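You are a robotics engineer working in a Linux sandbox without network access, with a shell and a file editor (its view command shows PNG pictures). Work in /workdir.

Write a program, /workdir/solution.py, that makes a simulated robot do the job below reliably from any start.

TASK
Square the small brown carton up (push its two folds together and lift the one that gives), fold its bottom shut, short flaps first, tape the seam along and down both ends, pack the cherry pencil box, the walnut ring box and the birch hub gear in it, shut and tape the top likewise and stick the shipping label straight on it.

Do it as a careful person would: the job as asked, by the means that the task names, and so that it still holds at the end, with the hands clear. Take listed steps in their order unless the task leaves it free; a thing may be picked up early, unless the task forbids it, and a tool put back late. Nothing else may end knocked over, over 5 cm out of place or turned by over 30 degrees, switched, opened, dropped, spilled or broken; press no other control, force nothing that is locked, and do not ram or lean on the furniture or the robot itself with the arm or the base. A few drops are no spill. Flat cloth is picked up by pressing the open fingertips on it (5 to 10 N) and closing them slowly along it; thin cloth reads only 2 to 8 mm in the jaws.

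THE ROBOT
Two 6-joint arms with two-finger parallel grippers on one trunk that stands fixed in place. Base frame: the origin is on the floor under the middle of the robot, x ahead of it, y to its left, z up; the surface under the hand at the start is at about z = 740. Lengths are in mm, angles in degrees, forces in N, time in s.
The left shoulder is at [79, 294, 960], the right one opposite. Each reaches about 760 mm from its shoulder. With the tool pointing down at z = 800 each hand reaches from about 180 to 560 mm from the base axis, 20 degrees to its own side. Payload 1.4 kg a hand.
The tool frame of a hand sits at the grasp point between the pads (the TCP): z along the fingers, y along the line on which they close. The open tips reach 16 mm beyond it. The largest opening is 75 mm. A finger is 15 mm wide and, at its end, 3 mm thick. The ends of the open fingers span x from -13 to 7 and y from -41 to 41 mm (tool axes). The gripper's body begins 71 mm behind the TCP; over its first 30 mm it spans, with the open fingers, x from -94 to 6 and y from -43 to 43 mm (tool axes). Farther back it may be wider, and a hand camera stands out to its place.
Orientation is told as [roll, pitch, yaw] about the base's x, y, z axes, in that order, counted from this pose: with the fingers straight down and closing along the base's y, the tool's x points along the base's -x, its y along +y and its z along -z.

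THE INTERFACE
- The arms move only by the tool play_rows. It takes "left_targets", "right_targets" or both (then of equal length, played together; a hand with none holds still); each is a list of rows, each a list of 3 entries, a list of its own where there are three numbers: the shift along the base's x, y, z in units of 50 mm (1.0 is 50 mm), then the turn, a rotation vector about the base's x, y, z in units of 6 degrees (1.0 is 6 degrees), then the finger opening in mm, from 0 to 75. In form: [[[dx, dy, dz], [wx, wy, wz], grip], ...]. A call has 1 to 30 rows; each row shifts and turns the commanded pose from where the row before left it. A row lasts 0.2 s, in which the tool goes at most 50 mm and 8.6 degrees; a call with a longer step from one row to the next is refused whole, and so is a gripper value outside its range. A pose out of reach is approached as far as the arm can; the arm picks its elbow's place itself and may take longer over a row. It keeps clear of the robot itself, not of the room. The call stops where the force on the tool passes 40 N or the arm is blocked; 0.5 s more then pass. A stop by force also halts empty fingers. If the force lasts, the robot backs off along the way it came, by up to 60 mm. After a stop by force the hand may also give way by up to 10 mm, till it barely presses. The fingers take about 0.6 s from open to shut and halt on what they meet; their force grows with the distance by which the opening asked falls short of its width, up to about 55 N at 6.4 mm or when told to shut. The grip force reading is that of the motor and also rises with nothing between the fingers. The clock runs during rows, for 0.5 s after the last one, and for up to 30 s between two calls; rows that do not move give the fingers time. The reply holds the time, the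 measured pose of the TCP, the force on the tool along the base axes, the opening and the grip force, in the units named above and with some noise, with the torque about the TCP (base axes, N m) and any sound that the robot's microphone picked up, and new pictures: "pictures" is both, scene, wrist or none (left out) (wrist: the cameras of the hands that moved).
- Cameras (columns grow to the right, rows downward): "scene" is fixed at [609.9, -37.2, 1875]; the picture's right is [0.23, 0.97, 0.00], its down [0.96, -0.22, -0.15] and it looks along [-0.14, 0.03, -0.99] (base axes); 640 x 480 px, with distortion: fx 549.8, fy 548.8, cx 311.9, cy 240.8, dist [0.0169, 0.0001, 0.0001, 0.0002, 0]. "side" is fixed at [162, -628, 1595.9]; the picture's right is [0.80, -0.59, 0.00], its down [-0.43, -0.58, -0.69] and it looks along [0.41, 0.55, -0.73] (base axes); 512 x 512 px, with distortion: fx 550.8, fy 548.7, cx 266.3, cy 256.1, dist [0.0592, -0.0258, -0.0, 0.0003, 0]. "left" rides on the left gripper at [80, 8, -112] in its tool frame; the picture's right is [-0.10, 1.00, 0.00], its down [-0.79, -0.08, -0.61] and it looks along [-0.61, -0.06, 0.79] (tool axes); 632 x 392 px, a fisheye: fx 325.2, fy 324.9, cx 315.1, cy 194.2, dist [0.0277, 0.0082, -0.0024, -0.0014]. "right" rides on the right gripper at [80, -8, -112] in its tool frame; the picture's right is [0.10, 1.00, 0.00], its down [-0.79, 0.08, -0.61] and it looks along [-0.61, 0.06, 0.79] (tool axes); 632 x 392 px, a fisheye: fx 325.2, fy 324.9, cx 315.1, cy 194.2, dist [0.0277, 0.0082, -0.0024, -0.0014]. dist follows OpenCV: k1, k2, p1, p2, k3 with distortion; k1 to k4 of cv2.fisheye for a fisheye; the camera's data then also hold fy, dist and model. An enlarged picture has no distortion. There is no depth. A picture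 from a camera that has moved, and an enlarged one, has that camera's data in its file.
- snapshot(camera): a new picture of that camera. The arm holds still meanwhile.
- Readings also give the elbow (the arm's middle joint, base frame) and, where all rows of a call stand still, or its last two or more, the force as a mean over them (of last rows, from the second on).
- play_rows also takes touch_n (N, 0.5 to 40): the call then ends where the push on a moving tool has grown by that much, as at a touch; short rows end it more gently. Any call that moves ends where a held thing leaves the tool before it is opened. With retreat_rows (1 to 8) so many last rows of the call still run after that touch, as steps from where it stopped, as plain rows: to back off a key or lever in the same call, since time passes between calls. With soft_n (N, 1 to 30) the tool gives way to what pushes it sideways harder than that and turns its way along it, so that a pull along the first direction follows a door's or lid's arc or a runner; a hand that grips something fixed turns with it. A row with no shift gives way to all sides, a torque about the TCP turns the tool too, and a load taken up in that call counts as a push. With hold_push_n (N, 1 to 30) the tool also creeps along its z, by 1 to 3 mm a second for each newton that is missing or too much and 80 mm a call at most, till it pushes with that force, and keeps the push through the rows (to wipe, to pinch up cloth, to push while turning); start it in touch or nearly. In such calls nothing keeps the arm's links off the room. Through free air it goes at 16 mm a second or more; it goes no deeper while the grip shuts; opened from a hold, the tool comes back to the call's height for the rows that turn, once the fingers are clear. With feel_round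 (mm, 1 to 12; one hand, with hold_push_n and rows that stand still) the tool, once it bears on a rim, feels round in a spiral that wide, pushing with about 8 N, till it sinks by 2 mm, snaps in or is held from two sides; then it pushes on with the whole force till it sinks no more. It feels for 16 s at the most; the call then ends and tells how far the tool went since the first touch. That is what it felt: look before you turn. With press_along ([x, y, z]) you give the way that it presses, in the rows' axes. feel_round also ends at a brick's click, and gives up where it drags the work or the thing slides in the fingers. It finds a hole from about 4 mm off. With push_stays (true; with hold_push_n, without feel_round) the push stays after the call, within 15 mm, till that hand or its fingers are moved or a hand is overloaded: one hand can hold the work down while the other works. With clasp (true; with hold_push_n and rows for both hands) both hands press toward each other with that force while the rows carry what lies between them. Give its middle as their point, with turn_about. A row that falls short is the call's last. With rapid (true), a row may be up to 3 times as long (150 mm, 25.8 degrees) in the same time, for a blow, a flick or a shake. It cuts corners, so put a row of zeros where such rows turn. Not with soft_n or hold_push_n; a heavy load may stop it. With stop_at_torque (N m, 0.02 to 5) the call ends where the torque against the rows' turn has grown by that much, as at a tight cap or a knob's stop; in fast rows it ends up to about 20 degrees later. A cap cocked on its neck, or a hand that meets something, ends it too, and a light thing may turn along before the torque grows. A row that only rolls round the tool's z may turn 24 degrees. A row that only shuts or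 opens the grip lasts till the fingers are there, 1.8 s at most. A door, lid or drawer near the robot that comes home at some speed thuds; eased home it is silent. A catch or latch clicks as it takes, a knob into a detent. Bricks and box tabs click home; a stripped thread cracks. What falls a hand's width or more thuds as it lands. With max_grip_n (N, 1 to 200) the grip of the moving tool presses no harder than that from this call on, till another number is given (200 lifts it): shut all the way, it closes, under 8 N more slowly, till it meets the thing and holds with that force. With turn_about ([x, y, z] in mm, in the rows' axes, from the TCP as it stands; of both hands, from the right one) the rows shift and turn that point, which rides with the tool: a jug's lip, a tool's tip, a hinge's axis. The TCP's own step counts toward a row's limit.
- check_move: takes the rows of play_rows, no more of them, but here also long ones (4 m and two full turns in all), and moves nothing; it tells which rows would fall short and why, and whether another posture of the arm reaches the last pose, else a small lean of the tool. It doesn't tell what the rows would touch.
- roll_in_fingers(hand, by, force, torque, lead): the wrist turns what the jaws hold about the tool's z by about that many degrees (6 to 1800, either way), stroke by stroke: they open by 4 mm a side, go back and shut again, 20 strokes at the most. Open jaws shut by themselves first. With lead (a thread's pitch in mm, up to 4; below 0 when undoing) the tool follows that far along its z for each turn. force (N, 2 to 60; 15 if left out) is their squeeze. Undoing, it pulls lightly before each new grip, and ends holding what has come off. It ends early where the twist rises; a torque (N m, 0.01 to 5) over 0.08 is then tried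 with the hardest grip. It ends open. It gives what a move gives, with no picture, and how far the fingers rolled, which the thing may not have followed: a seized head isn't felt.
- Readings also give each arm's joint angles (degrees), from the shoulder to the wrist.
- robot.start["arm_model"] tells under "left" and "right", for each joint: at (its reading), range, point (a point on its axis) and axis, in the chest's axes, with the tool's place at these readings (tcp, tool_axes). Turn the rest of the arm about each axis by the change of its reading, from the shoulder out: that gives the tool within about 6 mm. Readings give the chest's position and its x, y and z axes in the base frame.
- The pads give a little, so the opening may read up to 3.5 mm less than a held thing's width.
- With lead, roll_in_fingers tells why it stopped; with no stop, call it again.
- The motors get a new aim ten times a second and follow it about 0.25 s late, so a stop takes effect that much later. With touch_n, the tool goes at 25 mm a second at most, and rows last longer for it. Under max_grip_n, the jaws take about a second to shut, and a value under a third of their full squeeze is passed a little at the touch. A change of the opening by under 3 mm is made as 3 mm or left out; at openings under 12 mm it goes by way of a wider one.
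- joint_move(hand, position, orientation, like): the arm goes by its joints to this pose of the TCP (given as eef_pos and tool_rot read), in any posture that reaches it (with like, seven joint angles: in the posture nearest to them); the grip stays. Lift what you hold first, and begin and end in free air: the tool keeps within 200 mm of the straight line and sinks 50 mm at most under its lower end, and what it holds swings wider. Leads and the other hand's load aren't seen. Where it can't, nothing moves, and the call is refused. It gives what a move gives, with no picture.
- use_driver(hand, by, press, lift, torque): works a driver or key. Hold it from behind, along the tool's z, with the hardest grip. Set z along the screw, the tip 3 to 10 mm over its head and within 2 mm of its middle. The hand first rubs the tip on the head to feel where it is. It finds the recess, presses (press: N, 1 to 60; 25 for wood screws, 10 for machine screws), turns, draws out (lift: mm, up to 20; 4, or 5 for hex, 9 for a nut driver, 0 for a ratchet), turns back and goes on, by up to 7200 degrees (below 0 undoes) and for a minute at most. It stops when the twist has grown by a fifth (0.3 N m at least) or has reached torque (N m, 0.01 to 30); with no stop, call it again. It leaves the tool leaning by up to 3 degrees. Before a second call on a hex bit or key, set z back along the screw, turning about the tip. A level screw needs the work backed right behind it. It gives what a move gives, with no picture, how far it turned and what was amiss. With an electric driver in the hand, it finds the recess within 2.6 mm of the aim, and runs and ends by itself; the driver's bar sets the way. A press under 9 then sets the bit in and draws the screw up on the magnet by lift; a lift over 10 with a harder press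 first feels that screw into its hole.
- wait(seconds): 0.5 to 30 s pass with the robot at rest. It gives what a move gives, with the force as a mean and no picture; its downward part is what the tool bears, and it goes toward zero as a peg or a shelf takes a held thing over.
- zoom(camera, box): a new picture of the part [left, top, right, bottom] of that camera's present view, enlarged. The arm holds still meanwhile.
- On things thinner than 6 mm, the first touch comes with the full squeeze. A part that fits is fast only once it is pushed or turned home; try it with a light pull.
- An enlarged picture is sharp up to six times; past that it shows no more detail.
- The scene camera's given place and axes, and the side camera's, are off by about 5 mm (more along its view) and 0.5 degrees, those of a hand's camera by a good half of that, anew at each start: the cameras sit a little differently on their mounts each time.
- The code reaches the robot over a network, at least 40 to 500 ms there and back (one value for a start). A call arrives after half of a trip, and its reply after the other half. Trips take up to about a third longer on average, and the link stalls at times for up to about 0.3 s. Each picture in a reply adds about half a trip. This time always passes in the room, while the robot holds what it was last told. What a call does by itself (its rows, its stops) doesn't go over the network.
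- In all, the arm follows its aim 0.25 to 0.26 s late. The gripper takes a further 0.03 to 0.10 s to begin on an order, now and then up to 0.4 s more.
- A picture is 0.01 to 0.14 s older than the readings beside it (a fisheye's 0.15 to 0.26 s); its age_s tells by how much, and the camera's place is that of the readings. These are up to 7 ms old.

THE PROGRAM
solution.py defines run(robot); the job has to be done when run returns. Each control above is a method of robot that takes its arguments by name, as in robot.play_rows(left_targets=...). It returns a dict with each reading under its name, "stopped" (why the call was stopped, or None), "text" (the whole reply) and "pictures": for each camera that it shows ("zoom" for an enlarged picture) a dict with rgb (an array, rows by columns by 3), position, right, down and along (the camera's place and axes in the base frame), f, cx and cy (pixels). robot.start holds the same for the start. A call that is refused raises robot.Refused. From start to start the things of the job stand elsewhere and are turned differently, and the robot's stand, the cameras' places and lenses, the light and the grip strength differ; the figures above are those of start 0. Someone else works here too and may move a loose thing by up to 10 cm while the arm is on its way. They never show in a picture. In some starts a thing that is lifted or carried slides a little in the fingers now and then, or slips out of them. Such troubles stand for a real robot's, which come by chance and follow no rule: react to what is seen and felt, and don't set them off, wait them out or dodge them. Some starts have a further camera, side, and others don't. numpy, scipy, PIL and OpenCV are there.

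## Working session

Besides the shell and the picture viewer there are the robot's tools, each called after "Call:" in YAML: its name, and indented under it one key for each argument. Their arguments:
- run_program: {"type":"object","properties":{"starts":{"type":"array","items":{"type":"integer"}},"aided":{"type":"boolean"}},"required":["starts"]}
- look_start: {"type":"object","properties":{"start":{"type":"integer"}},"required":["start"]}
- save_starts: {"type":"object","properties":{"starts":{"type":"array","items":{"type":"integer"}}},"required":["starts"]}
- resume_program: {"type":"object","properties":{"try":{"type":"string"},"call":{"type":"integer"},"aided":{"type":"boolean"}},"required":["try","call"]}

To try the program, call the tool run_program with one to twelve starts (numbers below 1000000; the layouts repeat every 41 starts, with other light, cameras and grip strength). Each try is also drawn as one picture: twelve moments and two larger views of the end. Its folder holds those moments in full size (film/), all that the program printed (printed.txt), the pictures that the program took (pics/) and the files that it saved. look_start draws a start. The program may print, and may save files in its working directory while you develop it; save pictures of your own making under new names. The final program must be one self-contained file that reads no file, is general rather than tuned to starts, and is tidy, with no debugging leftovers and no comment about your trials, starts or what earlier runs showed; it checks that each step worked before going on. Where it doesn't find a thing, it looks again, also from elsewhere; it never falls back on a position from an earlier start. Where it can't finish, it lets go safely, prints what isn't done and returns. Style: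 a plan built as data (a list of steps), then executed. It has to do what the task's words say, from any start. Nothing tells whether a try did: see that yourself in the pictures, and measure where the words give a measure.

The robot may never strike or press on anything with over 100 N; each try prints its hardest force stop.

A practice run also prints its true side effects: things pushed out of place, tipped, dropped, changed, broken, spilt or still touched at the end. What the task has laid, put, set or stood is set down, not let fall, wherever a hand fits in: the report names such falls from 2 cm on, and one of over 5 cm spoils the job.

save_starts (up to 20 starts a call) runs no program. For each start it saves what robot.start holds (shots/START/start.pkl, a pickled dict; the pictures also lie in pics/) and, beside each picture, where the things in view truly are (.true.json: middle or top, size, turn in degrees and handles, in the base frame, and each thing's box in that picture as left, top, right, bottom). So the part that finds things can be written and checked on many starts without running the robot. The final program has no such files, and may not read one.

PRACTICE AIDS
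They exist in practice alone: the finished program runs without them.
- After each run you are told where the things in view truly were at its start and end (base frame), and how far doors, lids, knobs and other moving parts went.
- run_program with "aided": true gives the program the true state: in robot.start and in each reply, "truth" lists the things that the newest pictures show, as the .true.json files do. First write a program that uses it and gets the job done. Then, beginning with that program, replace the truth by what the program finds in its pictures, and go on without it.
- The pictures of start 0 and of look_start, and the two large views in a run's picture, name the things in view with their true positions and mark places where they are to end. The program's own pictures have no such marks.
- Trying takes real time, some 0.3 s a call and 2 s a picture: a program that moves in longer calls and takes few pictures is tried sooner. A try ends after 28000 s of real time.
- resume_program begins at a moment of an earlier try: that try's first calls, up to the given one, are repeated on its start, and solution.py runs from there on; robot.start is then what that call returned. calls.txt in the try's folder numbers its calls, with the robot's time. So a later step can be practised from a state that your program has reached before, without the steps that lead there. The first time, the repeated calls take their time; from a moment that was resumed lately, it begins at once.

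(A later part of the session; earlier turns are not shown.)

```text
truly, at the end (base frame, mm): small brown carton middle [468.0, 29.0, 792.0], turned -41.0 degrees; cherry pencil box middle [416.0, -73.0, 764.0], turned -39.0 degrees; small brown carton inside top [417.0, -29.0, 748.0], turned -41.0 degrees; walnut ring box middle [445.0, -16.0, 765.0], turned 134.0 degrees; birch hub gear middle [489.0, -57.0, 761.0], turned 49.0 degrees; shipping label middle [448.0, -11.0, 845.0], turned -133.0 degrees; red tape gun middle [388.0, -455.0, 769.0], turned -10.0 degrees; small brown carton back top flap middle [395.0, -61.0, 843.0], turned to 90.0 degrees (shut 90.0, open 0.0); label feeder middle [535.0, -249.0, 777.0], turned -84.0 degrees; small brown carton back wall middle [370.0, -90.0, 792.0], turned to 92.0 degrees (shut 90.0, open 0.0); small brown carton right top flap middle [474.0, -80.0, 839.0], turned to 90.0 degrees (shut 90.0, open 0.0); small brown carton left top flap middle [364.0, 19.0, 837.0], turned to 92.8 degrees (shut 90.0, open 0.0); small brown carton right wall middle [503.0, -104.0, 792.0], turned to 88.0 degrees (shut 90.0, open 0.0); small brown carton left wall middle [335.0, 43.0, 792.0], turned to 88.0 degrees (shut 90.0, open 0.0); small brown carton front top flap middle [443.0, 0.0, 843.0], turned to 90.3 degrees (shut 90.0, open 0.0); small brown carton back bottom flap middle [395.0, -61.0, 742.0], turned to 90.0 degrees (shut 90.0, open 0.0)
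truly, parts that move: small brown carton front bottom flap turns from 90 (shut) to 0 (open) degrees: 0 at the start, -6.6 to 90.4 on the way, 90 at the end; small brown carton back bottom flap turns from 90 (shut) to 0 (open) degrees: 0 at the start, -23.3 to 90.3 on the way, 90 at the end; small brown carton left bottom flap turns from 90 (shut) to 0 (open) degrees: 0 at the start, -6 to 167 on the way, 89.7 at the end; small brown carton back wall turns from 90 (shut) to 0 (open) degrees: 178 at the start, 45 to 178 on the way, 92 at the end; small brown carton left wall turns from 90 (shut) to 0 (open) degrees: 2 at the start, 2 to 135 on the way, 88 at the end; small brown carton right bottom flap turns from 90 (shut) to 0 (open) degrees: -0 at the start, -5.7 to 103.8 on the way, 89.7 at the end; small brown carton right wall turns from 90 (shut) to 0 (open) degrees: 2 at the start, 2 to 135 on the way, 88 at the end; small brown carton left top flap turns from 90 (shut) to 0 (open) degrees: 0 at the start, -1.7 to 168.5 on the way, 92.8 at the end
The label is 1.3 degrees off straight.
The carton is packed, taped and labelled.

start 112: the program ran to its end; ended at 1536 s after 775 calls; force stops 0; side effects: none; picture: runs/112_start112/film.png
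truly, at the start (base frame, mm): small brown carton middle [413.0, 12.0, 742.0], turned -92.0 degrees; cherry pencil box middle [391.0, 356.0, 757.0], turned 112.0 degrees; small brown carton inside top [368.0, 14.0, 818.0], turned -92.0 degrees; walnut ring box middle [403.0, 180.0, 760.0], turned 149.0 degrees; birch hub gear middle [524.0, 207.0, 754.0], turned -169.0 degrees; shipping label middle [641.0, -355.0, 815.0], turned -103.0 degrees; small brown carton back bottom flap middle [317.0, -134.0, 751.0], turned to 0.0 degrees (shut 90.0, open 0.0); small brown carton left bottom flap middle [329.0, 51.0, 748.0], turned to 0.0 degrees (shut 90.0, open 0.0); small brown carton front bottom flap middle [324.0, 16.0, 742.0], turned to 0.0 degrees (shut 90.0, open 0.0); small brown carton right bottom flap middle [320.0, -169.0, 744.0], turned to -0.0 degrees (shut 90.0, open 0.0); small brown carton left wall middle [414.0, 47.0, 748.0], turned to 2.0 degrees (shut 90.0, open 0.0); small brown carton back wall middle [406.0, -138.0, 751.0], turned to 178.0 degrees (shut 90.0, open 0.0); small brown carton right wall middle [405.0, -173.0, 744.0], turned to 2.0 degrees (shut 90.0, open 0.0); small brown carton left top flap middle [499.0, 44.0, 748.0], turned to 0.0 degrees (shut 90.0, open 0.0); small brown carton front top flap middle [501.0, 8.0, 742.0], turned to 0.0 degrees (shut 90.0, open 0.0); small brown carton back top flap middle [495.0, -141.0, 751.0], turned to 0.0 degrees (shut 90.0, open 0.0)
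truly, at the end (base frame, mm): small brown carton middle [474.0, 12.0, 792.0], turned -39.0 degrees; cherry pencil box middle [430.0, -88.0, 764.0], turned 142.0 degrees; small brown carton inside top [426.0, -48.0, 748.0], turned -39.0 degrees; walnut ring box middle [452.0, -34.0, 770.0], turned 140.0 degrees; birch hub gear middle [500.0, -66.0, 761.0], turned 143.0 degrees; shipping label middle [408.0, -78.0, 845.0], turned -129.0 degrees; small brown carton back top flap middle [404.0, -80.0, 843.0], turned to 90.3 degrees (shut 90.0, open 0.0); small brown carton back wall middle [381.0, -110.0, 792.0], turned to 91.4 degrees (shut 90.0, open 0.0); small brown carton right top flap middle [484.0, -96.0, 839.0], turned to 90.0 degrees (shut 90.0, open 0.0); small brown carton right wall middle [515.0, -119.0, 792.0], turned to 88.6 degrees (shut 90.0, open 0.0); small brown carton left top flap middle [370.0, -2.0, 836.0], turned to 94.1 degrees (shut 90.0, open 0.0); small brown carton front top flap middle [450.0, -18.0, 843.0], turned to 90.2 degrees (shut 90.0, open 0.0); red tape gun middle [544.0, -518.0, 769.0], turned 6.0 degrees; small brown carton left wall middle [340.0, 21.0, 792.0], turned to 88.6 degrees (shut 90.0, open 0.0); small brown carton back bottom flap middle [404.0, -80.0, 742.0], turned to 90.0 degrees (shut 90.0, open 0.0); small brown carton right bottom flap middle [484.0, -96.0, 745.0], turned to 89.7 degrees (shut 90.0, open 0.0)
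truly, parts that move: small brown carton back bottom flap turns from 90 (shut) to 0 (open) degrees: 0 at the start, -20.3 to 90.3 on the way, 90 at the end; small brown carton left bottom flap turns from 90 (shut) to 0 (open) degrees: 0 at the start, -6 to 166.3 on the way, 89.7 at the end; small brown carton front bottom flap turns from 90 (shut) to 0 (open) degrees: 0 at the start, -3 to 90.4 on the way, 90 at the end; small brown carton right bottom flap turns from 90 (shut) to 0 (open) degrees: -0 at the start, -5.5 to 102.9 on the way, 89.7 at the end; small brown carton left wall turns from 90 (shut) to 0 (open) degrees: 2 at the start, 2 to 135 on the way, 88.6 at the end; small brown carton back wall turns from 90 (shut) to 0 (open) degrees: 178 at the start, 45 to 178 on the way, 91.4 at the end; small brown carton right wall turns from 90 (shut) to 0 (open) degrees: 2 at the start, 2 to 135 on the way, 88.6 at the end; small brown carton left top flap turns from 90 (shut) to 0 (open) degrees: 0 at the start, -1.7 to 167.4 on the way, 94.1 at the end
The label is 0.6 degrees off straight.
The carton is packed, taped and labelled.

start 113: the program ran to its end; ended at 1401 s after 741 calls; force stops 0; side effects: none; picture: runs/112_start113/film.png
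truly, at the start (base frame, mm): small brown carton middle [345.0, 33.0, 742.0], turned -76.0 degrees; cherry pencil box middle [294.0, 352.0, 757.0], turned 59.0 degrees; small brown carton inside top [301.0, 22.0, 818.0], turned -76.0 degrees; walnut ring box middle [516.0, 325.0, 760.0], turned -173.0 degrees; birch hub gear middle [322.0, 216.0, 754.0], turned 40.0 degrees; shipping label middle [510.0, -322.0, 815.0], turned -75.0 degrees; small brown carton back bottom flap middle [296.0, -134.0, 751.0], turned to 0.0 degrees (shut 90.0, open 0.0); small brown carton front bottom flap middle [259.0, 11.0, 742.0], turned to 0.0 degrees (shut 90.0, open 0.0); small brown carton left bottom flap middle [254.0, 46.0, 748.0], turned to 0.0 degrees (shut 90.0, open 0.0); small brown carton right bottom flap middle [308.0, -167.0, 744.0], turned to -0.0 degrees (shut 90.0, open 0.0); small brown carton back wall middle [382.0, -112.0, 751.0], turned to 178.0 degrees (shut 90.0, open 0.0); small brown carton left wall middle [336.0, 67.0, 748.0], turned to 2.0 degrees (shut 90.0, open 0.0); small brown carton right wall middle [391.0, -147.0, 744.0], turned to 2.0 degrees (shut 90.0, open 0.0); small brown carton back top flap middle [468.0, -90.0, 751.0], turned to 0.0 degrees (shut 90.0, open 0.0); small brown carton front top flap middle [431.0, 55.0, 742.0], turned to 0.0 degrees (shut 90.0, open 0.0); small brown carton left top flap middle [418.0, 88.0, 748.0], turned to 0.0 degrees (shut 90.0, open 0.0)
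truly, at the end (base frame, mm): small brown carton middle [486.0, 4.0, 792.0], turned -41.0 degrees; cherry pencil box middle [440.0, -94.0, 764.0], turned -40.0 degrees; small brown carton inside top [435.0, -54.0, 748.0], turned -41.0 degrees; walnut ring box middle [466.0, -36.0, 765.0], turned 136.0 degrees; birch hub gear middle [513.0, -78.0, 761.0], turned -70.0 degrees; shipping label middle [413.0, -80.0, 845.0], turned 48.0 degrees; red tape gun middle [390.0, -447.0, 769.0], turned 8.0 degrees; small brown carton back top flap middle [412.0, -85.0, 843.0], turned to 90.2 degrees (shut 90.0, open 0.0); label feeder middle [536.0, -315.0, 777.0], turned -75.0 degrees; small brown carton back wall middle [387.0, -114.0, 792.0], turned to 91.1 degrees (shut 90.0, open 0.0); small brown carton right top flap middle [492.0, -104.0, 839.0], turned to 89.9 degrees (shut 90.0, open 0.0); small brown carton right wall middle [521.0, -128.0, 792.0], turned to 88.9 degrees (shut 90.0, open 0.0); small brown carton front top flap middle [461.0, -25.0, 843.0], turned to 90.2 degrees (shut 90.0, open 0.0); small brown carton left top flap middle [381.0, -7.0, 836.0], turned to 94.0 degrees (shut 90.0, open 0.0); small brown carton back bottom flap middle [412.0, -85.0, 742.0], turned to 90.0 degrees (shut 90.0, open 0.0); small brown carton left wall middle [352.0, 18.0, 792.0], turned to 88.9 degrees (shut 90.0, open 0.0)
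truly, parts that move: small brown carton back bottom flap turns from 90 (shut) to 0 (open) degrees: 0 at the start, -18.7 to 90.4 on the way, 90 at the end; small brown carton front bottom flap turns from 90 (shut) to 0 (open) degrees: 0 at the start, -4.5 to 90.4 on the way, 90 at the end; small brown carton left bottom flap turns from 90 (shut) to 0 (open) degrees: 0 at the start, -5.9 to 167 on the way, 89.7 at the end; small brown carton right bottom flap turns from 90 (shut) to 0 (open) degrees: -0 at the start, -5.5 to 102.2 on the way, 89.7 at the end; small brown carton back wall turns from 90 (shut) to 0 (open) degrees: 178 at the start, 45 to 178 on the way, 91.1 at the end; small brown carton left wall turns from 90 (shut) to 0 (open) degrees: 2 at the start, 2 to 135 on the way, 88.9 at the end; small brown carton right wall turns from 90 (shut) to 0 (open) degrees: 2 at the start, 2 to 135 on the way, 88.9 at the end; small brown carton back top flap turns from 90 (shut) to 0 (open) degrees: 0 at the start, -1.1 to 90.4 on the way, 90.2 at the end
The label is 1.2 degrees off straight.
The carton is packed, taped and labelled.

start 114: the program ran to its end; ended at 1310 s after 735 calls; force stops 0; side effects: none; picture: runs/112_start114/film.png
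truly, at the start (base frame, mm): small brown carton middle [351.0, 61.0, 742.0], turned -84.0 degrees; cherry pencil box middle [564.0, 316.0, 757.0], turned 171.0 degrees; small brown carton inside top [307.0, 56.0, 818.0], turned -84.0 degrees; walnut ring box middle [355.0, 384.0, 760.0], turned -7.0 degrees; birch hub gear middle [427.0, 275.0, 754.0], turned 149.0 degrees; shipping label middle [643.0, -340.0, 815.0], turned -88.0 degrees; small brown carton back bottom flap middle [279.0, -98.0, 751.0], turned to 0.0 degrees (shut 90.0, open 0.0); small brown carton front bottom flap middle [263.0, 51.0, 742.0], turned to 0.0 degrees (shut 90.0, open 0.0); small brown carton left bottom flap middle [263.0, 86.0, 748.0], turned to 0.0 degrees (shut 90.0, open 0.0); small brown carton back wall middle [367.0, -88.0, 751.0], turned to 178.0 degrees (shut 90.0, open 0.0); small brown carton right bottom flap middle [287.0, -132.0, 744.0], turned to -0.0 degrees (shut 90.0, open 0.0); small brown carton left wall middle [348.0, 96.0, 748.0], turned to 2.0 degrees (shut 90.0, open 0.0); small brown carton right wall middle [371.0, -124.0, 744.0], turned to 2.0 degrees (shut 90.0, open 0.0); small brown carton back top flap middle [456.0, -79.0, 751.0], turned to 0.0 degrees (shut 90.0, open 0.0); small brown carton front top flap middle [440.0, 70.0, 742.0], turned to 0.0 degrees (shut 90.0, open 0.0); small brown carton left top flap middle [432.0, 105.0, 748.0], turned to 0.0 degrees (shut 90.0, open 0.0)
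truly, at the end (base frame, mm): small brown carton middle [471.0, 6.0, 792.0], turned -39.0 degrees; cherry pencil box middle [428.0, -95.0, 764.0], turned 142.0 degrees; small brown carton inside top [423.0, -53.0, 748.0], turned -39.0 degrees; walnut ring box middle [454.0, -38.0, 765.0], turned -137.0 degrees; birch hub gear middle [501.0, -76.0, 761.0], turned 107.0 degrees; shipping label middle [404.0, -88.0, 845.0], turned -129.0 degrees; red tape gun middle [394.0, -483.0, 769.0], turned 26.0 degrees; small brown carton back top flap middle [402.0, -86.0, 843.0], turned to 90.2 degrees (shut 90.0, open 0.0); small brown carton back wall middle [378.0, -116.0, 792.0], turned to 91.9 degrees (shut 90.0, open 0.0); small brown carton right top flap middle [481.0, -102.0, 839.0], turned to 89.9 degrees (shut 90.0, open 0.0); small brown carton right wall middle [512.0, -125.0, 792.0], turned to 88.1 degrees (shut 90.0, open 0.0); small brown carton left top flap middle [368.0, -8.0, 837.0], turned to 93.2 degrees (shut 90.0, open 0.0); small brown carton front top flap middle [447.0, -23.0, 843.0], turned to 90.2 degrees (shut 90.0, open 0.0); small brown carton back bottom flap middle [402.0, -86.0, 742.0], turned to 90.0 degrees (shut 90.0, open 0.0); small brown carton left wall middle [337.0, 15.0, 792.0], turned to 88.1 degrees (shut 90.0, open 0.0); small brown carton right bottom flap middle [481.0, -102.0, 745.0], turned to 89.7 degrees (shut 90.0, open 0.0)
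truly, parts that move: small brown carton back bottom flap turns from 90 (shut) to 0 (open) degrees: 0 at the start, -20.4 to 90.3 on the way, 90 at the end; small brown carton front bottom flap turns from 90 (shut) to 0 (open) degrees: 0 at the start, -3.7 to 90.4 on the way, 90 at the end; small brown carton left bottom flap turns from 90 (shut) to 0 (open) degrees: 0 at the start, -6 to 167.4 on the way, 89.7 at the end; small brown carton back wall turns from 90 (shut) to 0 (open) degrees: 178 at the start, 45 to 178 on the way, 91.9 at the end; small brown carton right bottom flap turns from 90 (shut) to 0 (open) degrees: -0 at the start, -5.6 to 101.6 on the way, 89.7 at the end; small brown carton left wall turns from 90 (shut) to 0 (open) degrees: 2 at the start, 2 to 135 on the way, 88.1 at the end; small brown carton right wall turns from 90 (shut) to 0 (open) degrees: 2 at the start, 2 to 135 on the way, 88.1 at the end; small brown carton back top flap turns from 90 (shut) to 0 (open) degrees: 0 at the start, -3.3 to 90.4 on the way, 90.2 at the end
The label is 0.0 degrees off straight.
The carton is packed, taped and labelled.

start 115: the program ran to its end; ended at 1461 s after 782 calls; force stops 0; side effects: none; picture: runs/112_start115/film.png
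truly, at the start (base frame, mm): small brown carton middle [303.0, 29.0, 742.0], turned -60.0 degrees; cherry pencil box middle [496.0, 134.0, 757.0], turned -92.0 degrees; small brown carton inside top [265.0, 6.0, 818.0], turned -60.0 degrees; walnut ring box middle [211.0, 257.0, 760.0], turned 174.0 degrees; birch hub gear middle [304.0, 310.0, 754.0], turned 28.0 degrees; shipping label middle [516.0, -470.0, 815.0], turned -87.0 degrees; small brown carton back bottom flap middle [302.0, -145.0, 751.0], turned to 0.0 degrees (shut 90.0, open 0.0); small brown carton front bottom flap middle [227.0, -16.0, 742.0], turned to 0.0 degrees (shut 90.0, open 0.0); small brown carton left bottom flap middle [212.0, 16.0, 748.0], turned to 0.0 degrees (shut 90.0, open 0.0); small brown carton back wall middle [379.0, -101.0, 751.0], turned to 178.0 degrees (shut 90.0, open 0.0); small brown carton left wall middle [286.0, 59.0, 748.0], turned to 2.0 degrees (shut 90.0, open 0.0); small brown carton left top flap middle [359.0, 102.0, 748.0], turned to 0.0 degrees (shut 90.0, open 0.0); small brown carton back top flap middle [456.0, -56.0, 751.0], turned to 0.0 degrees (shut 90.0, open 0.0); small brown carton front top flap middle [380.0, 74.0, 742.0], turned to 0.0 degrees (shut 90.0, open 0.0); carton leaflet middle [665.0, -126.0, 873.0], turned -91.0 degrees
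truly, at the end (base frame, mm): small brown carton middle [443.0, 4.0, 792.0], turned -38.0 degrees; cherry pencil box middle [400.0, -98.0, 764.0], turned -39.0 degrees; small brown carton inside top [395.0, -57.0, 748.0], turned -38.0 degrees; walnut ring box middle [425.0, -43.0, 765.0], turned 48.0 degrees; birch hub gear middle [470.0, -79.0, 761.0], turned -66.0 degrees; shipping label middle [412.0, -31.0, 845.0], turned 52.0 degrees; small brown carton back top flap middle [376.0, -91.0, 843.0], turned to 89.8 degrees (shut 90.0, open 0.0); red tape gun middle [317.0, -520.0, 769.0], turned 6.0 degrees; small brown carton right top flap middle [455.0, -105.0, 839.0], turned to 90.0 degrees (shut 90.0, open 0.0); small brown carton back wall middle [352.0, -121.0, 792.0], turned to 92.3 degrees (shut 90.0, open 0.0); label feeder middle [542.0, -468.0, 777.0], turned -87.0 degrees; small brown carton right wall middle [485.0, -128.0, 792.0], turned to 87.7 degrees (shut 90.0, open 0.0); small brown carton front top flap middle [419.0, -26.0, 843.0], turned to 90.3 degrees (shut 90.0, open 0.0); small brown carton left top flap middle [340.0, -12.0, 836.0], turned to 94.3 degrees (shut 90.0, open 0.0); small brown carton back bottom flap middle [376.0, -91.0, 742.0], turned to 90.0 degrees (shut 90.0, open 0.0); small brown carton left wall middle [309.0, 10.0, 792.0], turned to 87.7 degrees (shut 90.0, open 0.0)
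truly, parts that move: small brown carton back bottom flap turns from 90 (shut) to 0 (open) degrees: 0 at the start, -22.3 to 90.3 on the way, 90 at the end; small brown carton front bottom flap turns from 90 (shut) to 0 (open) degrees: 0 at the start, -1.9 to 90.4 on the way, 90 at the end; small brown carton left bottom flap turns from 90 (shut) to 0 (open) degrees: 0 at the start, -5.9 to 167.7 on the way, 89.7 at the end; small brown carton back wall turns from 90 (shut) to 0 (open) degrees: 178 at the start, 45 to 178 on the way, 92.3 at the end; small brown carton left wall turns from 90 (shut) to 0 (open) degrees: 2 at the start, 2 to 135 on the way, 87.7 at the end; small brown carton left top flap turns from 90 (shut) to 0 (open) degrees: 0 at the start, -1.4 to 167.6 on the way, 94.3 at the end; small brown carton back top flap turns from 90 (shut) to 0 (open) degrees: 0 at the start, -2.4 to 90.4 on the way, 89.8 at the end; small brown carton front top flap turns from 90 (shut) to 0 (open) degrees: 0 at the start, -0.4 to 90.3 on the way, 90.3 at the end
The label is 0.3 degrees off straight.
The carton is packed, taped and labelled.

start 116: the program ran to its end; ended at 1685 s after 880 calls; force stops 0; side effects: none; picture: runs/112_start116/film.png
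truly, at the start (base frame, mm): cherry pencil box middle [421.0, 404.0, 757.0], turned -54.0 degrees; small brown carton inside top [403.0, 36.0, 818.0], turned -78.0 degrees; walnut ring box middle [540.0, 277.0, 760.0], turned 8.0 degrees; birch hub gear middle [446.0, 253.0, 754.0], turned 85.0 degrees; shipping label middle [593.0, -303.0, 815.0], turned -86.0 degrees; small brown carton front bottom flap middle [360.0, 27.0, 742.0], turned to 0.0 degrees (shut 90.0, open 0.0); small brown carton left bottom flap middle [357.0, 62.0, 748.0], turned to 0.0 degrees (shut 90.0, open 0.0); small brown carton back bottom flap middle [391.0, -120.0, 751.0], turned to 0.0 degrees (shut 90.0, open 0.0); small brown carton right bottom flap middle [402.0, -153.0, 744.0], turned to -0.0 degrees (shut 90.0, open 0.0); small brown carton left wall middle [440.0, 80.0, 748.0], turned to 2.0 degrees (shut 90.0, open 0.0); small brown carton back wall middle [478.0, -101.0, 751.0], turned to 178.0 degrees (shut 90.0, open 0.0); small brown carton right wall middle [485.0, -136.0, 744.0], turned to 2.0 degrees (shut 90.0, open 0.0); small brown carton left top flap middle [523.0, 97.0, 748.0], turned to 0.0 degrees (shut 90.0, open 0.0); small brown carton front top flap middle [534.0, 64.0, 742.0], turned to 0.0 degrees (shut 90.0, open 0.0); small brown carton back top flap middle [565.0, -83.0, 751.0], turned to 0.0 degrees (shut 90.0, open 0.0); small brown carton right top flap middle [568.0, -118.0, 744.0], turned to -0.0 degrees (shut 90.0, open 0.0)
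truly, at the end (base frame, mm): small brown carton middle [477.0, 10.0, 792.0], turned -40.0 degrees; cherry pencil box middle [431.0, -89.0, 764.0], turned -38.0 degrees; small brown carton inside top [427.0, -48.0, 748.0], turned -40.0 degrees; walnut ring box middle [450.0, -29.0, 763.0], turned -42.0 degrees; shipping label middle [456.0, -29.0, 845.0], turned -130.0 degrees; red tape gun middle [384.0, -403.0, 769.0], turned 9.0 degrees; small brown carton back top flap middle [405.0, -80.0, 843.0], turned to 89.9 degrees (shut 90.0, open 0.0); small brown carton back wall middle [381.0, -109.0, 792.0], turned to 91.4 degrees (shut 90.0, open 0.0); small brown carton right top flap middle [485.0, -97.0, 839.0], turned to 90.0 degrees (shut 90.0, open 0.0); small brown carton right wall middle [514.0, -121.0, 792.0], turned to 88.6 degrees (shut 90.0, open 0.0); small brown carton front top flap middle [452.0, -19.0, 843.0], turned to 90.3 degrees (shut 90.0, open 0.0); label feeder middle [619.0, -301.0, 777.0], turned -85.0 degrees; small brown carton left top flap middle [373.0, -2.0, 837.0], turned to 93.6 degrees (shut 90.0, open 0.0); small brown carton back bottom flap middle [405.0, -80.0, 742.0], turned to 90.0 degrees (shut 90.0, open 0.0); small brown carton right bottom flap middle [485.0, -97.0, 745.0], turned to 89.7 degrees (shut 90.0, open 0.0); small brown carton left wall middle [343.0, 22.0, 792.0], turned to 88.6 degrees (shut 90.0, open 0.0)
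truly, parts that move: small brown carton front bottom flap turns from 90 (shut) to 0 (open) degrees: 0 at the start, -2.6 to 90.3 on the way, 90 at the end; small brown carton left bottom flap turns from 90 (shut) to 0 (open) degrees: 0 at the start, -6.3 to 162.9 on the way, 89.7 at the end; small brown carton back bottom flap turns from 90 (shut) to 0 (open) degrees: 0 at the start, -20.6 to 90.3 on the way, 90 at the end; small brown carton right bottom flap turns from 90 (shut) to 0 (open) degrees: -0 at the start, -5.5 to 102.8 on the way, 89.7 at the end; small brown carton left wall turns from 90 (shut) to 0 (open) degrees: 2 at the start, 2 to 135 on the way, 88.6 at the end; small brown carton back wall turns from 90 (shut) to 0 (open) degrees: 178 at the start, 45 to 178 on the way, 91.4 at the end; small brown carton right wall turns from 90 (shut) to 0 (open) degrees: 2 at the start, 2 to 135 on the way, 88.6 at the end; small brown carton left top flap turns from 90 (shut) to 0 (open) degrees: 0 at the start, -1.5 to 167.3 on the way, 93.6 at the end
Could not fold the bottom shut, short flaps first, and start the tape: the tape does not take.
The label is 0.2 degrees off straight.
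The carton is packed, taped and labelled.

start 117: the program ran to its end; ended at 1474 s after 822 calls; force stops 0; side effects: none; picture: runs/112_start117/film.png
truly, at the start (base frame, mm): cherry pencil box middle [352.0, 231.0, 757.0], turned 83.0 degrees; small brown carton inside top [482.0, -63.0, 818.0], turned -107.0 degrees; walnut ring box middle [491.0, 343.0, 760.0], turned 18.0 degrees; birch hub gear middle [699.0, -42.0, 754.0], turned -149.0 degrees; shipping label middle [695.0, -389.0, 815.0], turned -96.0 degrees; small brown carton back bottom flap middle [396.0, -194.0, 751.0], turned to 0.0 degrees (shut 90.0, open 0.0); small brown carton left bottom flap middle [453.0, -17.0, 748.0], turned to 0.0 degrees (shut 90.0, open 0.0); small brown carton right bottom flap middle [390.0, -228.0, 744.0], turned to -0.0 degrees (shut 90.0, open 0.0); small brown carton front bottom flap middle [439.0, -50.0, 742.0], turned to 0.0 degrees (shut 90.0, open 0.0); small brown carton back wall middle [482.0, -219.0, 751.0], turned to 178.0 degrees (shut 90.0, open 0.0); small brown carton right wall middle [472.0, -253.0, 744.0], turned to 2.0 degrees (shut 90.0, open 0.0); small brown carton left wall middle [534.0, -42.0, 748.0], turned to 2.0 degrees (shut 90.0, open 0.0); small brown carton back top flap middle [567.0, -244.0, 751.0], turned to 0.0 degrees (shut 90.0, open 0.0); small brown carton right top flap middle [553.0, -277.0, 744.0], turned to -0.0 degrees (shut 90.0, open 0.0); small brown carton front top flap middle [609.0, -101.0, 742.0], turned to 0.0 degrees (shut 90.0, open 0.0); small brown carton left top flap middle [616.0, -66.0, 748.0], turned to 0.0 degrees (shut 90.0, open 0.0)
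truly, at the end (base frame, mm): small brown carton middle [478.0, 6.0, 792.0], turned -41.0 degrees; cherry pencil box middle [429.0, -92.0, 764.0], turned 140.0 degrees; small brown carton inside top [427.0, -52.0, 748.0], turned -41.0 degrees; walnut ring box middle [454.0, -38.0, 765.0], turned -43.0 degrees; birch hub gear middle [500.0, -74.0, 761.0], turned 107.0 degrees; shipping label middle [452.0, -21.0, 845.0], turned 49.0 degrees; small brown carton back top flap middle [406.0, -85.0, 843.0], turned to 89.9 degrees (shut 90.0, open 0.0); small brown carton back wall middle [381.0, -114.0, 792.0], turned to 92.3 degrees (shut 90.0, open 0.0); small brown carton right top flap middle [484.0, -103.0, 839.0], turned to 90.0 degrees (shut 90.0, open 0.0); small brown carton right wall middle [514.0, -127.0, 792.0], turned to 87.7 degrees (shut 90.0, open 0.0); small brown carton front top flap middle [453.0, -23.0, 843.0], turned to 90.3 degrees (shut 90.0, open 0.0); small brown carton left top flap middle [375.0, -4.0, 836.0], turned to 94.0 degrees (shut 90.0, open 0.0); small brown carton back bottom flap middle [406.0, -85.0, 742.0], turned to 90.0 degrees (shut 90.0, open 0.0); small brown carton left wall middle [345.0, 20.0, 792.0], turned to 87.7 degrees (shut 90.0, open 0.0); small brown carton right bottom flap middle [484.0, -103.0, 745.0], turned to 89.7 degrees (shut 90.0, open 0.0)
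truly, parts that move: small brown carton back bottom flap turns from 90 (shut) to 0 (open) degrees: 0 at the start, -20.9 to 90.3 on the way, 90 at the end; small brown carton left bottom flap turns from 90 (shut) to 0 (open) degrees: 0 at the start, -5.8 to 166.6 on the way, 89.7 at the end; small brown carton right bottom flap turns from 90 (shut) to 0 (open) degrees: -0 at the start, -5.6 to 101.9 on the way, 89.7 at the end; small brown carton front bottom flap turns from 90 (shut) to 0 (open) degrees: 0 at the start, -3.1 to 90.4 on the way, 90 at the end; small brown carton back wall turns from 90 (shut) to 0 (open) degrees: 178 at the start, 45 to 178 on the way, 92.3 at the end; small brown carton right wall turns from 90 (shut) to 0 (open) degrees: 2 at the start, 2 to 135 on the way, 87.7 at the end; small brown carton left wall turns from 90 (shut) to 0 (open) degrees: 2 at the start, 2 to 135 on the way, 87.7 at the end; small brown carton back top flap turns from 90 (shut) to 0 (open) degrees: 0 at the start, -3.4 to 90.4 on the way, 89.9 at the end
The label is 0.2 degrees off straight.
The carton is packed, taped and labelled.

start 118: the program ran to its end; ended at 1357 s after 770 calls; force stops 0; side effects: none; picture: runs/112_start118/film.png
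truly, at the start (base frame, mm): small brown carton middle [430.0, -96.0, 742.0], turned -81.0 degrees; cherry pencil box middle [645.0, 235.0, 757.0], turned -148.0 degrees; small brown carton inside top [386.0, -103.0, 818.0], turned -81.0 degrees; walnut ring box middle [501.0, 92.0, 760.0], turned -78.0 degrees; birch hub gear middle [361.0, 263.0, 754.0], turned -3.0 degrees; shipping label middle [698.0, -463.0, 815.0], turned -70.0 degrees; small brown carton back bottom flap middle [366.0, -258.0, 751.0], turned to 0.0 degrees (shut 90.0, open 0.0); small brown carton front bottom flap middle [343.0, -109.0, 742.0], turned to 0.0 degrees (shut 90.0, open 0.0); small brown carton left bottom flap middle [341.0, -74.0, 748.0], turned to 0.0 degrees (shut 90.0, open 0.0); small brown carton back wall middle [453.0, -244.0, 751.0], turned to 178.0 degrees (shut 90.0, open 0.0); small brown carton right bottom flap middle [375.0, -292.0, 744.0], turned to -0.0 degrees (shut 90.0, open 0.0); small brown carton left wall middle [425.0, -61.0, 748.0], turned to 2.0 degrees (shut 90.0, open 0.0); small brown carton right wall middle [459.0, -279.0, 744.0], turned to 2.0 degrees (shut 90.0, open 0.0); small brown carton back top flap middle [541.0, -230.0, 751.0], turned to 0.0 degrees (shut 90.0, open 0.0); small brown carton front top flap middle [518.0, -82.0, 742.0], turned to 0.0 degrees (shut 90.0, open 0.0); small brown carton left top flap middle [509.0, -48.0, 748.0], turned to 0.0 degrees (shut 90.0, open 0.0)
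truly, at the end (base frame, mm): small brown carton middle [485.0, 9.0, 792.0], turned -39.0 degrees; cherry pencil box middle [437.0, -94.0, 764.0], turned 142.0 degrees; small brown carton inside top [437.0, -51.0, 748.0], turned -39.0 degrees; walnut ring box middle [463.0, -36.0, 765.0], turned -133.0 degrees; birch hub gear middle [509.0, -74.0, 761.0], turned -100.0 degrees; shipping label middle [455.0, -21.0, 845.0], turned 52.0 degrees; small brown carton back top flap middle [414.0, -83.0, 843.0], turned to 89.8 degrees (shut 90.0, open 0.0); small brown carton back wall middle [390.0, -112.0, 792.0], turned to 90.8 degrees (shut 90.0, open 0.0); small brown carton right top flap middle [495.0, -98.0, 839.0], turned to 90.0 degrees (shut 90.0, open 0.0); red tape gun middle [484.0, -562.0, 769.0], turned 27.0 degrees; small brown carton right wall middle [525.0, -121.0, 792.0], turned to 89.2 degrees (shut 90.0, open 0.0); small brown carton left top flap middle [380.0, -5.0, 837.0], turned to 93.9 degrees (shut 90.0, open 0.0); small brown carton front top flap middle [461.0, -21.0, 843.0], turned to 90.3 degrees (shut 90.0, open 0.0); small brown carton left wall middle [350.0, 18.0, 792.0], turned to 89.2 degrees (shut 90.0, open 0.0); small brown carton back bottom flap middle [414.0, -83.0, 742.0], turned to 90.0 degrees (shut 90.0, open 0.0); small brown carton right bottom flap middle [495.0, -98.0, 745.0], turned to 89.7 degrees (shut 90.0, open 0.0)
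truly, parts that move: small brown carton back bottom flap turns from 90 (shut) to 0 (open) degrees: 0 at the start, -22.9 to 90.3 on the way, 90 at the end; small brown carton front bottom flap turns from 90 (shut) to 0 (open) degrees: 0 at the start, -3.2 to 90.4 on the way, 90 at the end; small brown carton left bottom flap turns from 90 (shut) to 0 (open) degrees: 0 at the start, -5.9 to 166.4 on the way, 89.7 at the end; small brown carton back wall turns from 90 (shut) to 0 (open) degrees: 178 at the start, 45 to 178 on the way, 90.8 at the end; small brown carton right bottom flap turns from 90 (shut) to 0 (open) degrees: -0 at the start, -5.4 to 102.9 on the way, 89.7 at the end; small brown carton left wall turns from 90 (shut) to 0 (open) degrees: 2 at the start, 2 to 135 on the way, 89.2 at the end; small brown carton right wall turns from 90 (shut) to 0 (open) degrees: 2 at the start, 2 to 135 on the way, 89.2 at the end; small brown carton back top flap turns from 90 (shut) to 0 (open) degrees: 0 at the start, -1.2 to 90.4 on the way, 89.8 at the end
Could not open the flat carton: the move was cut short: stopped in row 8 (right hand): the arm was blocked; the commanded pose is now the measured one.
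The label is 0.0 degrees off straight.
The carton is packed, taped and labelled.

start 119: the program ran to its end; ended at 1250 s after 725 calls; force stops 0; side effects: none; picture: runs/112_start119/film.png
truly, at the start (base frame, mm): small brown carton middle [445.0, -21.0, 742.0], turned -80.0 degrees; cherry pencil box middle [442.0, 338.0, 757.0], turned 176.0 degrees; small brown carton inside top [401.0, -29.0, 818.0], turned -80.0 degrees; walnut ring box middle [507.0, 241.0, 760.0], turned 102.0 degrees; birch hub gear middle [644.0, 206.0, 754.0], turned 138.0 degrees; shipping label middle [741.0, -389.0, 815.0], turned -51.0 degrees; small brown carton front bottom flap middle [357.0, -37.0, 742.0], turned to 0.0 degrees (shut 90.0, open 0.0); small brown carton left bottom flap middle [355.0, -1.0, 748.0], turned to 0.0 degrees (shut 90.0, open 0.0); small brown carton back bottom flap middle [384.0, -184.0, 751.0], turned to 0.0 degrees (shut 90.0, open 0.0); small brown carton left wall middle [438.0, 14.0, 748.0], turned to 2.0 degrees (shut 90.0, open 0.0); small brown carton right bottom flap middle [395.0, -218.0, 744.0], turned to -0.0 degrees (shut 90.0, open 0.0); small brown carton back wall middle [472.0, -168.0, 751.0], turned to 178.0 degrees (shut 90.0, open 0.0); small brown carton right wall middle [478.0, -203.0, 744.0], turned to 2.0 degrees (shut 90.0, open 0.0); small brown carton left top flap middle [522.0, 29.0, 748.0], turned to 0.0 degrees (shut 90.0, open 0.0); small brown carton front top flap middle [532.0, -5.0, 742.0], turned to 0.0 degrees (shut 90.0, open 0.0); small brown carton back top flap middle [559.0, -152.0, 751.0], turned to 0.0 degrees (shut 90.0, open 0.0)
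truly, at the end (base frame, mm): small brown carton middle [482.0, 8.0, 792.0], turned -41.0 degrees; cherry pencil box middle [429.0, -89.0, 764.0], turned 141.0 degrees; small brown carton inside top [432.0, -50.0, 748.0], turned -41.0 degrees; walnut ring box middle [454.0, -32.0, 763.0], turned 47.0 degrees; birch hub gear middle [502.0, -72.0, 761.0], turned 109.0 degrees; shipping label middle [446.0, -23.0, 845.0], turned 50.0 degrees; small brown carton back top flap middle [411.0, -83.0, 843.0], turned to 90.0 degrees (shut 90.0, open 0.0); small brown carton back wall middle [386.0, -112.0, 792.0], turned to 92.3 degrees (shut 90.0, open 0.0); small brown carton right top flap middle [489.0, -101.0, 839.0], turned to 90.0 degrees (shut 90.0, open 0.0); red tape gun middle [505.0, -528.0, 769.0], turned 4.0 degrees; small brown carton right wall middle [519.0, -125.0, 792.0], turned to 87.7 degrees (shut 90.0, open 0.0); small brown carton front top flap middle [457.0, -21.0, 843.0], turned to 90.3 degrees (shut 90.0, open 0.0); small brown carton left top flap middle [379.0, -3.0, 837.0], turned to 93.1 degrees (shut 90.0, open 0.0); small brown carton back bottom flap middle [411.0, -83.0, 742.0], turned to 90.0 degrees (shut 90.0, open 0.0); small brown carton left wall middle [349.0, 21.0, 792.0], turned to 87.7 degrees (shut 90.0, open 0.0); small brown carton right bottom flap middle [489.0, -101.0, 745.0], turned to 89.7 degrees (shut 90.0, open 0.0)
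truly, parts that move: small brown carton front bottom flap turns from 90 (shut) to 0 (open) degrees: 0 at the start, -5.2 to 90.3 on the way, 90 at the end; small brown carton left bottom flap turns from 90 (shut) to 0 (open) degrees: 0 at the start, -6 to 161.3 on the way, 89.7 at the end; small brown carton back bottom flap turns from 90 (shut) to 0 (open) degrees: 0 at the start, -23.6 to 90.3 on the way, 90 at the end; small brown carton left wall turns from 90 (shut) to 0 (open) degrees: 2 at the start, 2 to 135 on the way, 87.7 at the end; small brown carton right bottom flap turns from 90 (shut) to 0 (open) degrees: -0 at the start, -5.5 to 97.8 on the way, 89.7 at the end; small brown carton back wall turns from 90 (shut) to 0 (open) degrees: 178 at the start, 45 to 178 on the way, 92.3 at the end; small brown carton right wall turns from 90 (shut) to 0 (open) degrees: 2 at the start, 2 to 135 on the way, 87.7 at the end; small brown carton left top flap turns from 90 (shut) to 0 (open) degrees: 0 at the start, -1.4 to 168.2 on the way, 93.1 at the end
The label is 0.5 degrees off straight.
The carton is packed, taped and labelled.

start 120: the program ran to its end; ended at 705 s after 418 calls; force stops 0; side effects: none; picture: runs/112_start120/film.png
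truly, at the start (base frame, mm): small brown carton middle [312.0, -176.0, 742.0], turned -80.0 degrees; cherry pencil box middle [412.0, 204.0, 757.0], turned 112.0 degrees; small brown carton inside top [268.0, -183.0, 818.0], turned -80.0 degrees; walnut ring box middle [270.0, 173.0, 760.0], turned -163.0 degrees; birch hub gear middle [471.0, 65.0, 754.0], turned -38.0 degrees; shipping label middle [570.0, -446.0, 815.0], turned -98.0 degrees; small brown carton back wall middle [337.0, -323.0, 751.0], turned to 178.0 degrees (shut 90.0, open 0.0); small brown carton left wall middle [306.0, -141.0, 748.0], turned to 2.0 degrees (shut 90.0, open 0.0); small brown carton front bottom flap middle [225.0, -190.0, 742.0], turned to 0.0 degrees (shut 90.0, open 0.0); small brown carton front top flap middle [400.0, -161.0, 742.0], turned to 0.0 degrees (shut 90.0, open 0.0); small brown carton back bottom flap middle [250.0, -338.0, 751.0], turned to 0.0 degrees (shut 90.0, open 0.0); small brown carton left bottom flap middle [223.0, -155.0, 748.0], turned to 0.0 degrees (shut 90.0, open 0.0); small brown carton back top flap middle [425.0, -308.0, 751.0], turned to 0.0 degrees (shut 90.0, open 0.0); small brown carton left top flap middle [390.0, -127.0, 748.0], turned to 0.0 degrees (shut 90.0, open 0.0); small brown carton right wall middle [343.0, -358.0, 744.0], turned to 2.0 degrees (shut 90.0, open 0.0); small brown carton right bottom flap middle [259.0, -372.0, 744.0], turned to -0.0 degrees (shut 90.0, open 0.0)
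truly, at the end (base frame, mm): small brown carton middle [312.0, -176.0, 742.0], turned -80.0 degrees; cherry pencil box middle [426.0, 320.0, 757.0], turned 180.0 degrees; small brown carton inside top [268.0, -183.0, 818.0], turned -80.0 degrees; walnut ring box middle [288.0, 261.0, 760.0], turned -91.0 degrees; birch hub gear middle [497.0, 55.0, 754.0], turned -34.0 degrees; shipping label middle [570.0, -446.0, 815.0], turned -98.0 degrees; small brown carton back wall middle [337.0, -323.0, 751.0], turned to 178.0 degrees (shut 90.0, open 0.0); small brown carton right wall middle [343.0, -358.0, 744.0], turned to 2.0 degrees (shut 90.0, open 0.0); small brown carton back bottom flap middle [250.0, -338.0, 751.0], turned to 0.0 degrees (shut 90.0, open 0.0); small brown carton right bottom flap middle [259.0, -372.0, 744.0], turned to -0.0 degrees (shut 90.0, open 0.0); small brown carton back top flap middle [425.0, -308.0, 751.0], turned to 0.0 degrees (shut 90.0, open 0.0); small brown carton right top flap middle [427.0, -344.0, 744.0], turned to -0.0 degrees (shut 90.0, open 0.0); small brown carton front bottom flap middle [225.0, -190.0, 742.0], turned to 0.0 degrees (shut 90.0, open 0.0); small brown carton front top flap middle [400.0, -161.0, 742.0], turned to 0.0 degrees (shut 90.0, open 0.0); small brown carton left wall middle [306.0, -141.0, 748.0], turned to 2.0 degrees (shut 90.0, open 0.0); small brown carton left bottom flap middle [223.0, -155.0, 748.0], turned to 0.0 degrees (shut 90.0, open 0.0)
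truly, parts that move: small brown carton back wall turns from 90 (shut) to 0 (open) degrees: 178 at the start, 178 to 178 on the way, 178 at the end; small brown carton left wall turns from 90 (shut) to 0 (open) degrees: 2 at the start, 2 to 2 on the way, 2 at the end; small brown carton front bottom flap turns from 90 (shut) to 0 (open) degrees: 0 at the start, 0 to 0 on the way, 0 at the end; small brown carton front top flap turns from 90 (shut) to 0 (open) degrees: 0 at the start, 0 to 0 on the way, 0 at the end; small brown carton back bottom flap turns from 90 (shut) to 0 (open) degrees: 0 at the start, 0 to 0 on the way, 0 at the end; small brown carton left bottom flap turns from 90 (shut) to 0 (open) degrees: 0 at the start, 0 to 0 on the way, 0 at the end; small brown carton back top flap turns from 90 (shut) to 0 (open) degrees: 0 at the start, 0 to 0 on the way, 0 at the end; small brown carton left top flap turns from 90 (shut) to 0 (open) degrees: 0 at the start, 0 to 0 on the way, 0 at the end
Could not move the goods out of the way: the hub gear could not be taken.
Could not move the goods out of the way: the hub gear could not be taken.
Could not move the goods out of the way: the hub gear could not be taken.
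Not done: move the goods out of the way; open the flat carton; stand it bottom up; square it up; crease the right short flap; crease the left short flap; turn the tape gun for the taping; fold the bottom shut, short flaps first, and start the tape; tape the bottom's seam along and down both ends; lay the tape gun down; see that the bottom stays shut; turn the carton over; pack the hub gear; pack the ring box; pack the pencil box; fold the top shut, short flaps first, and start the tape; tape the top's seam along and down both ends; lay the tape gun down; see that the top stays shut; put the tape gun back; turn the carton for the label; take the label off the feeder; lay the label on the carton; press the label down; draw the hands clear.
```

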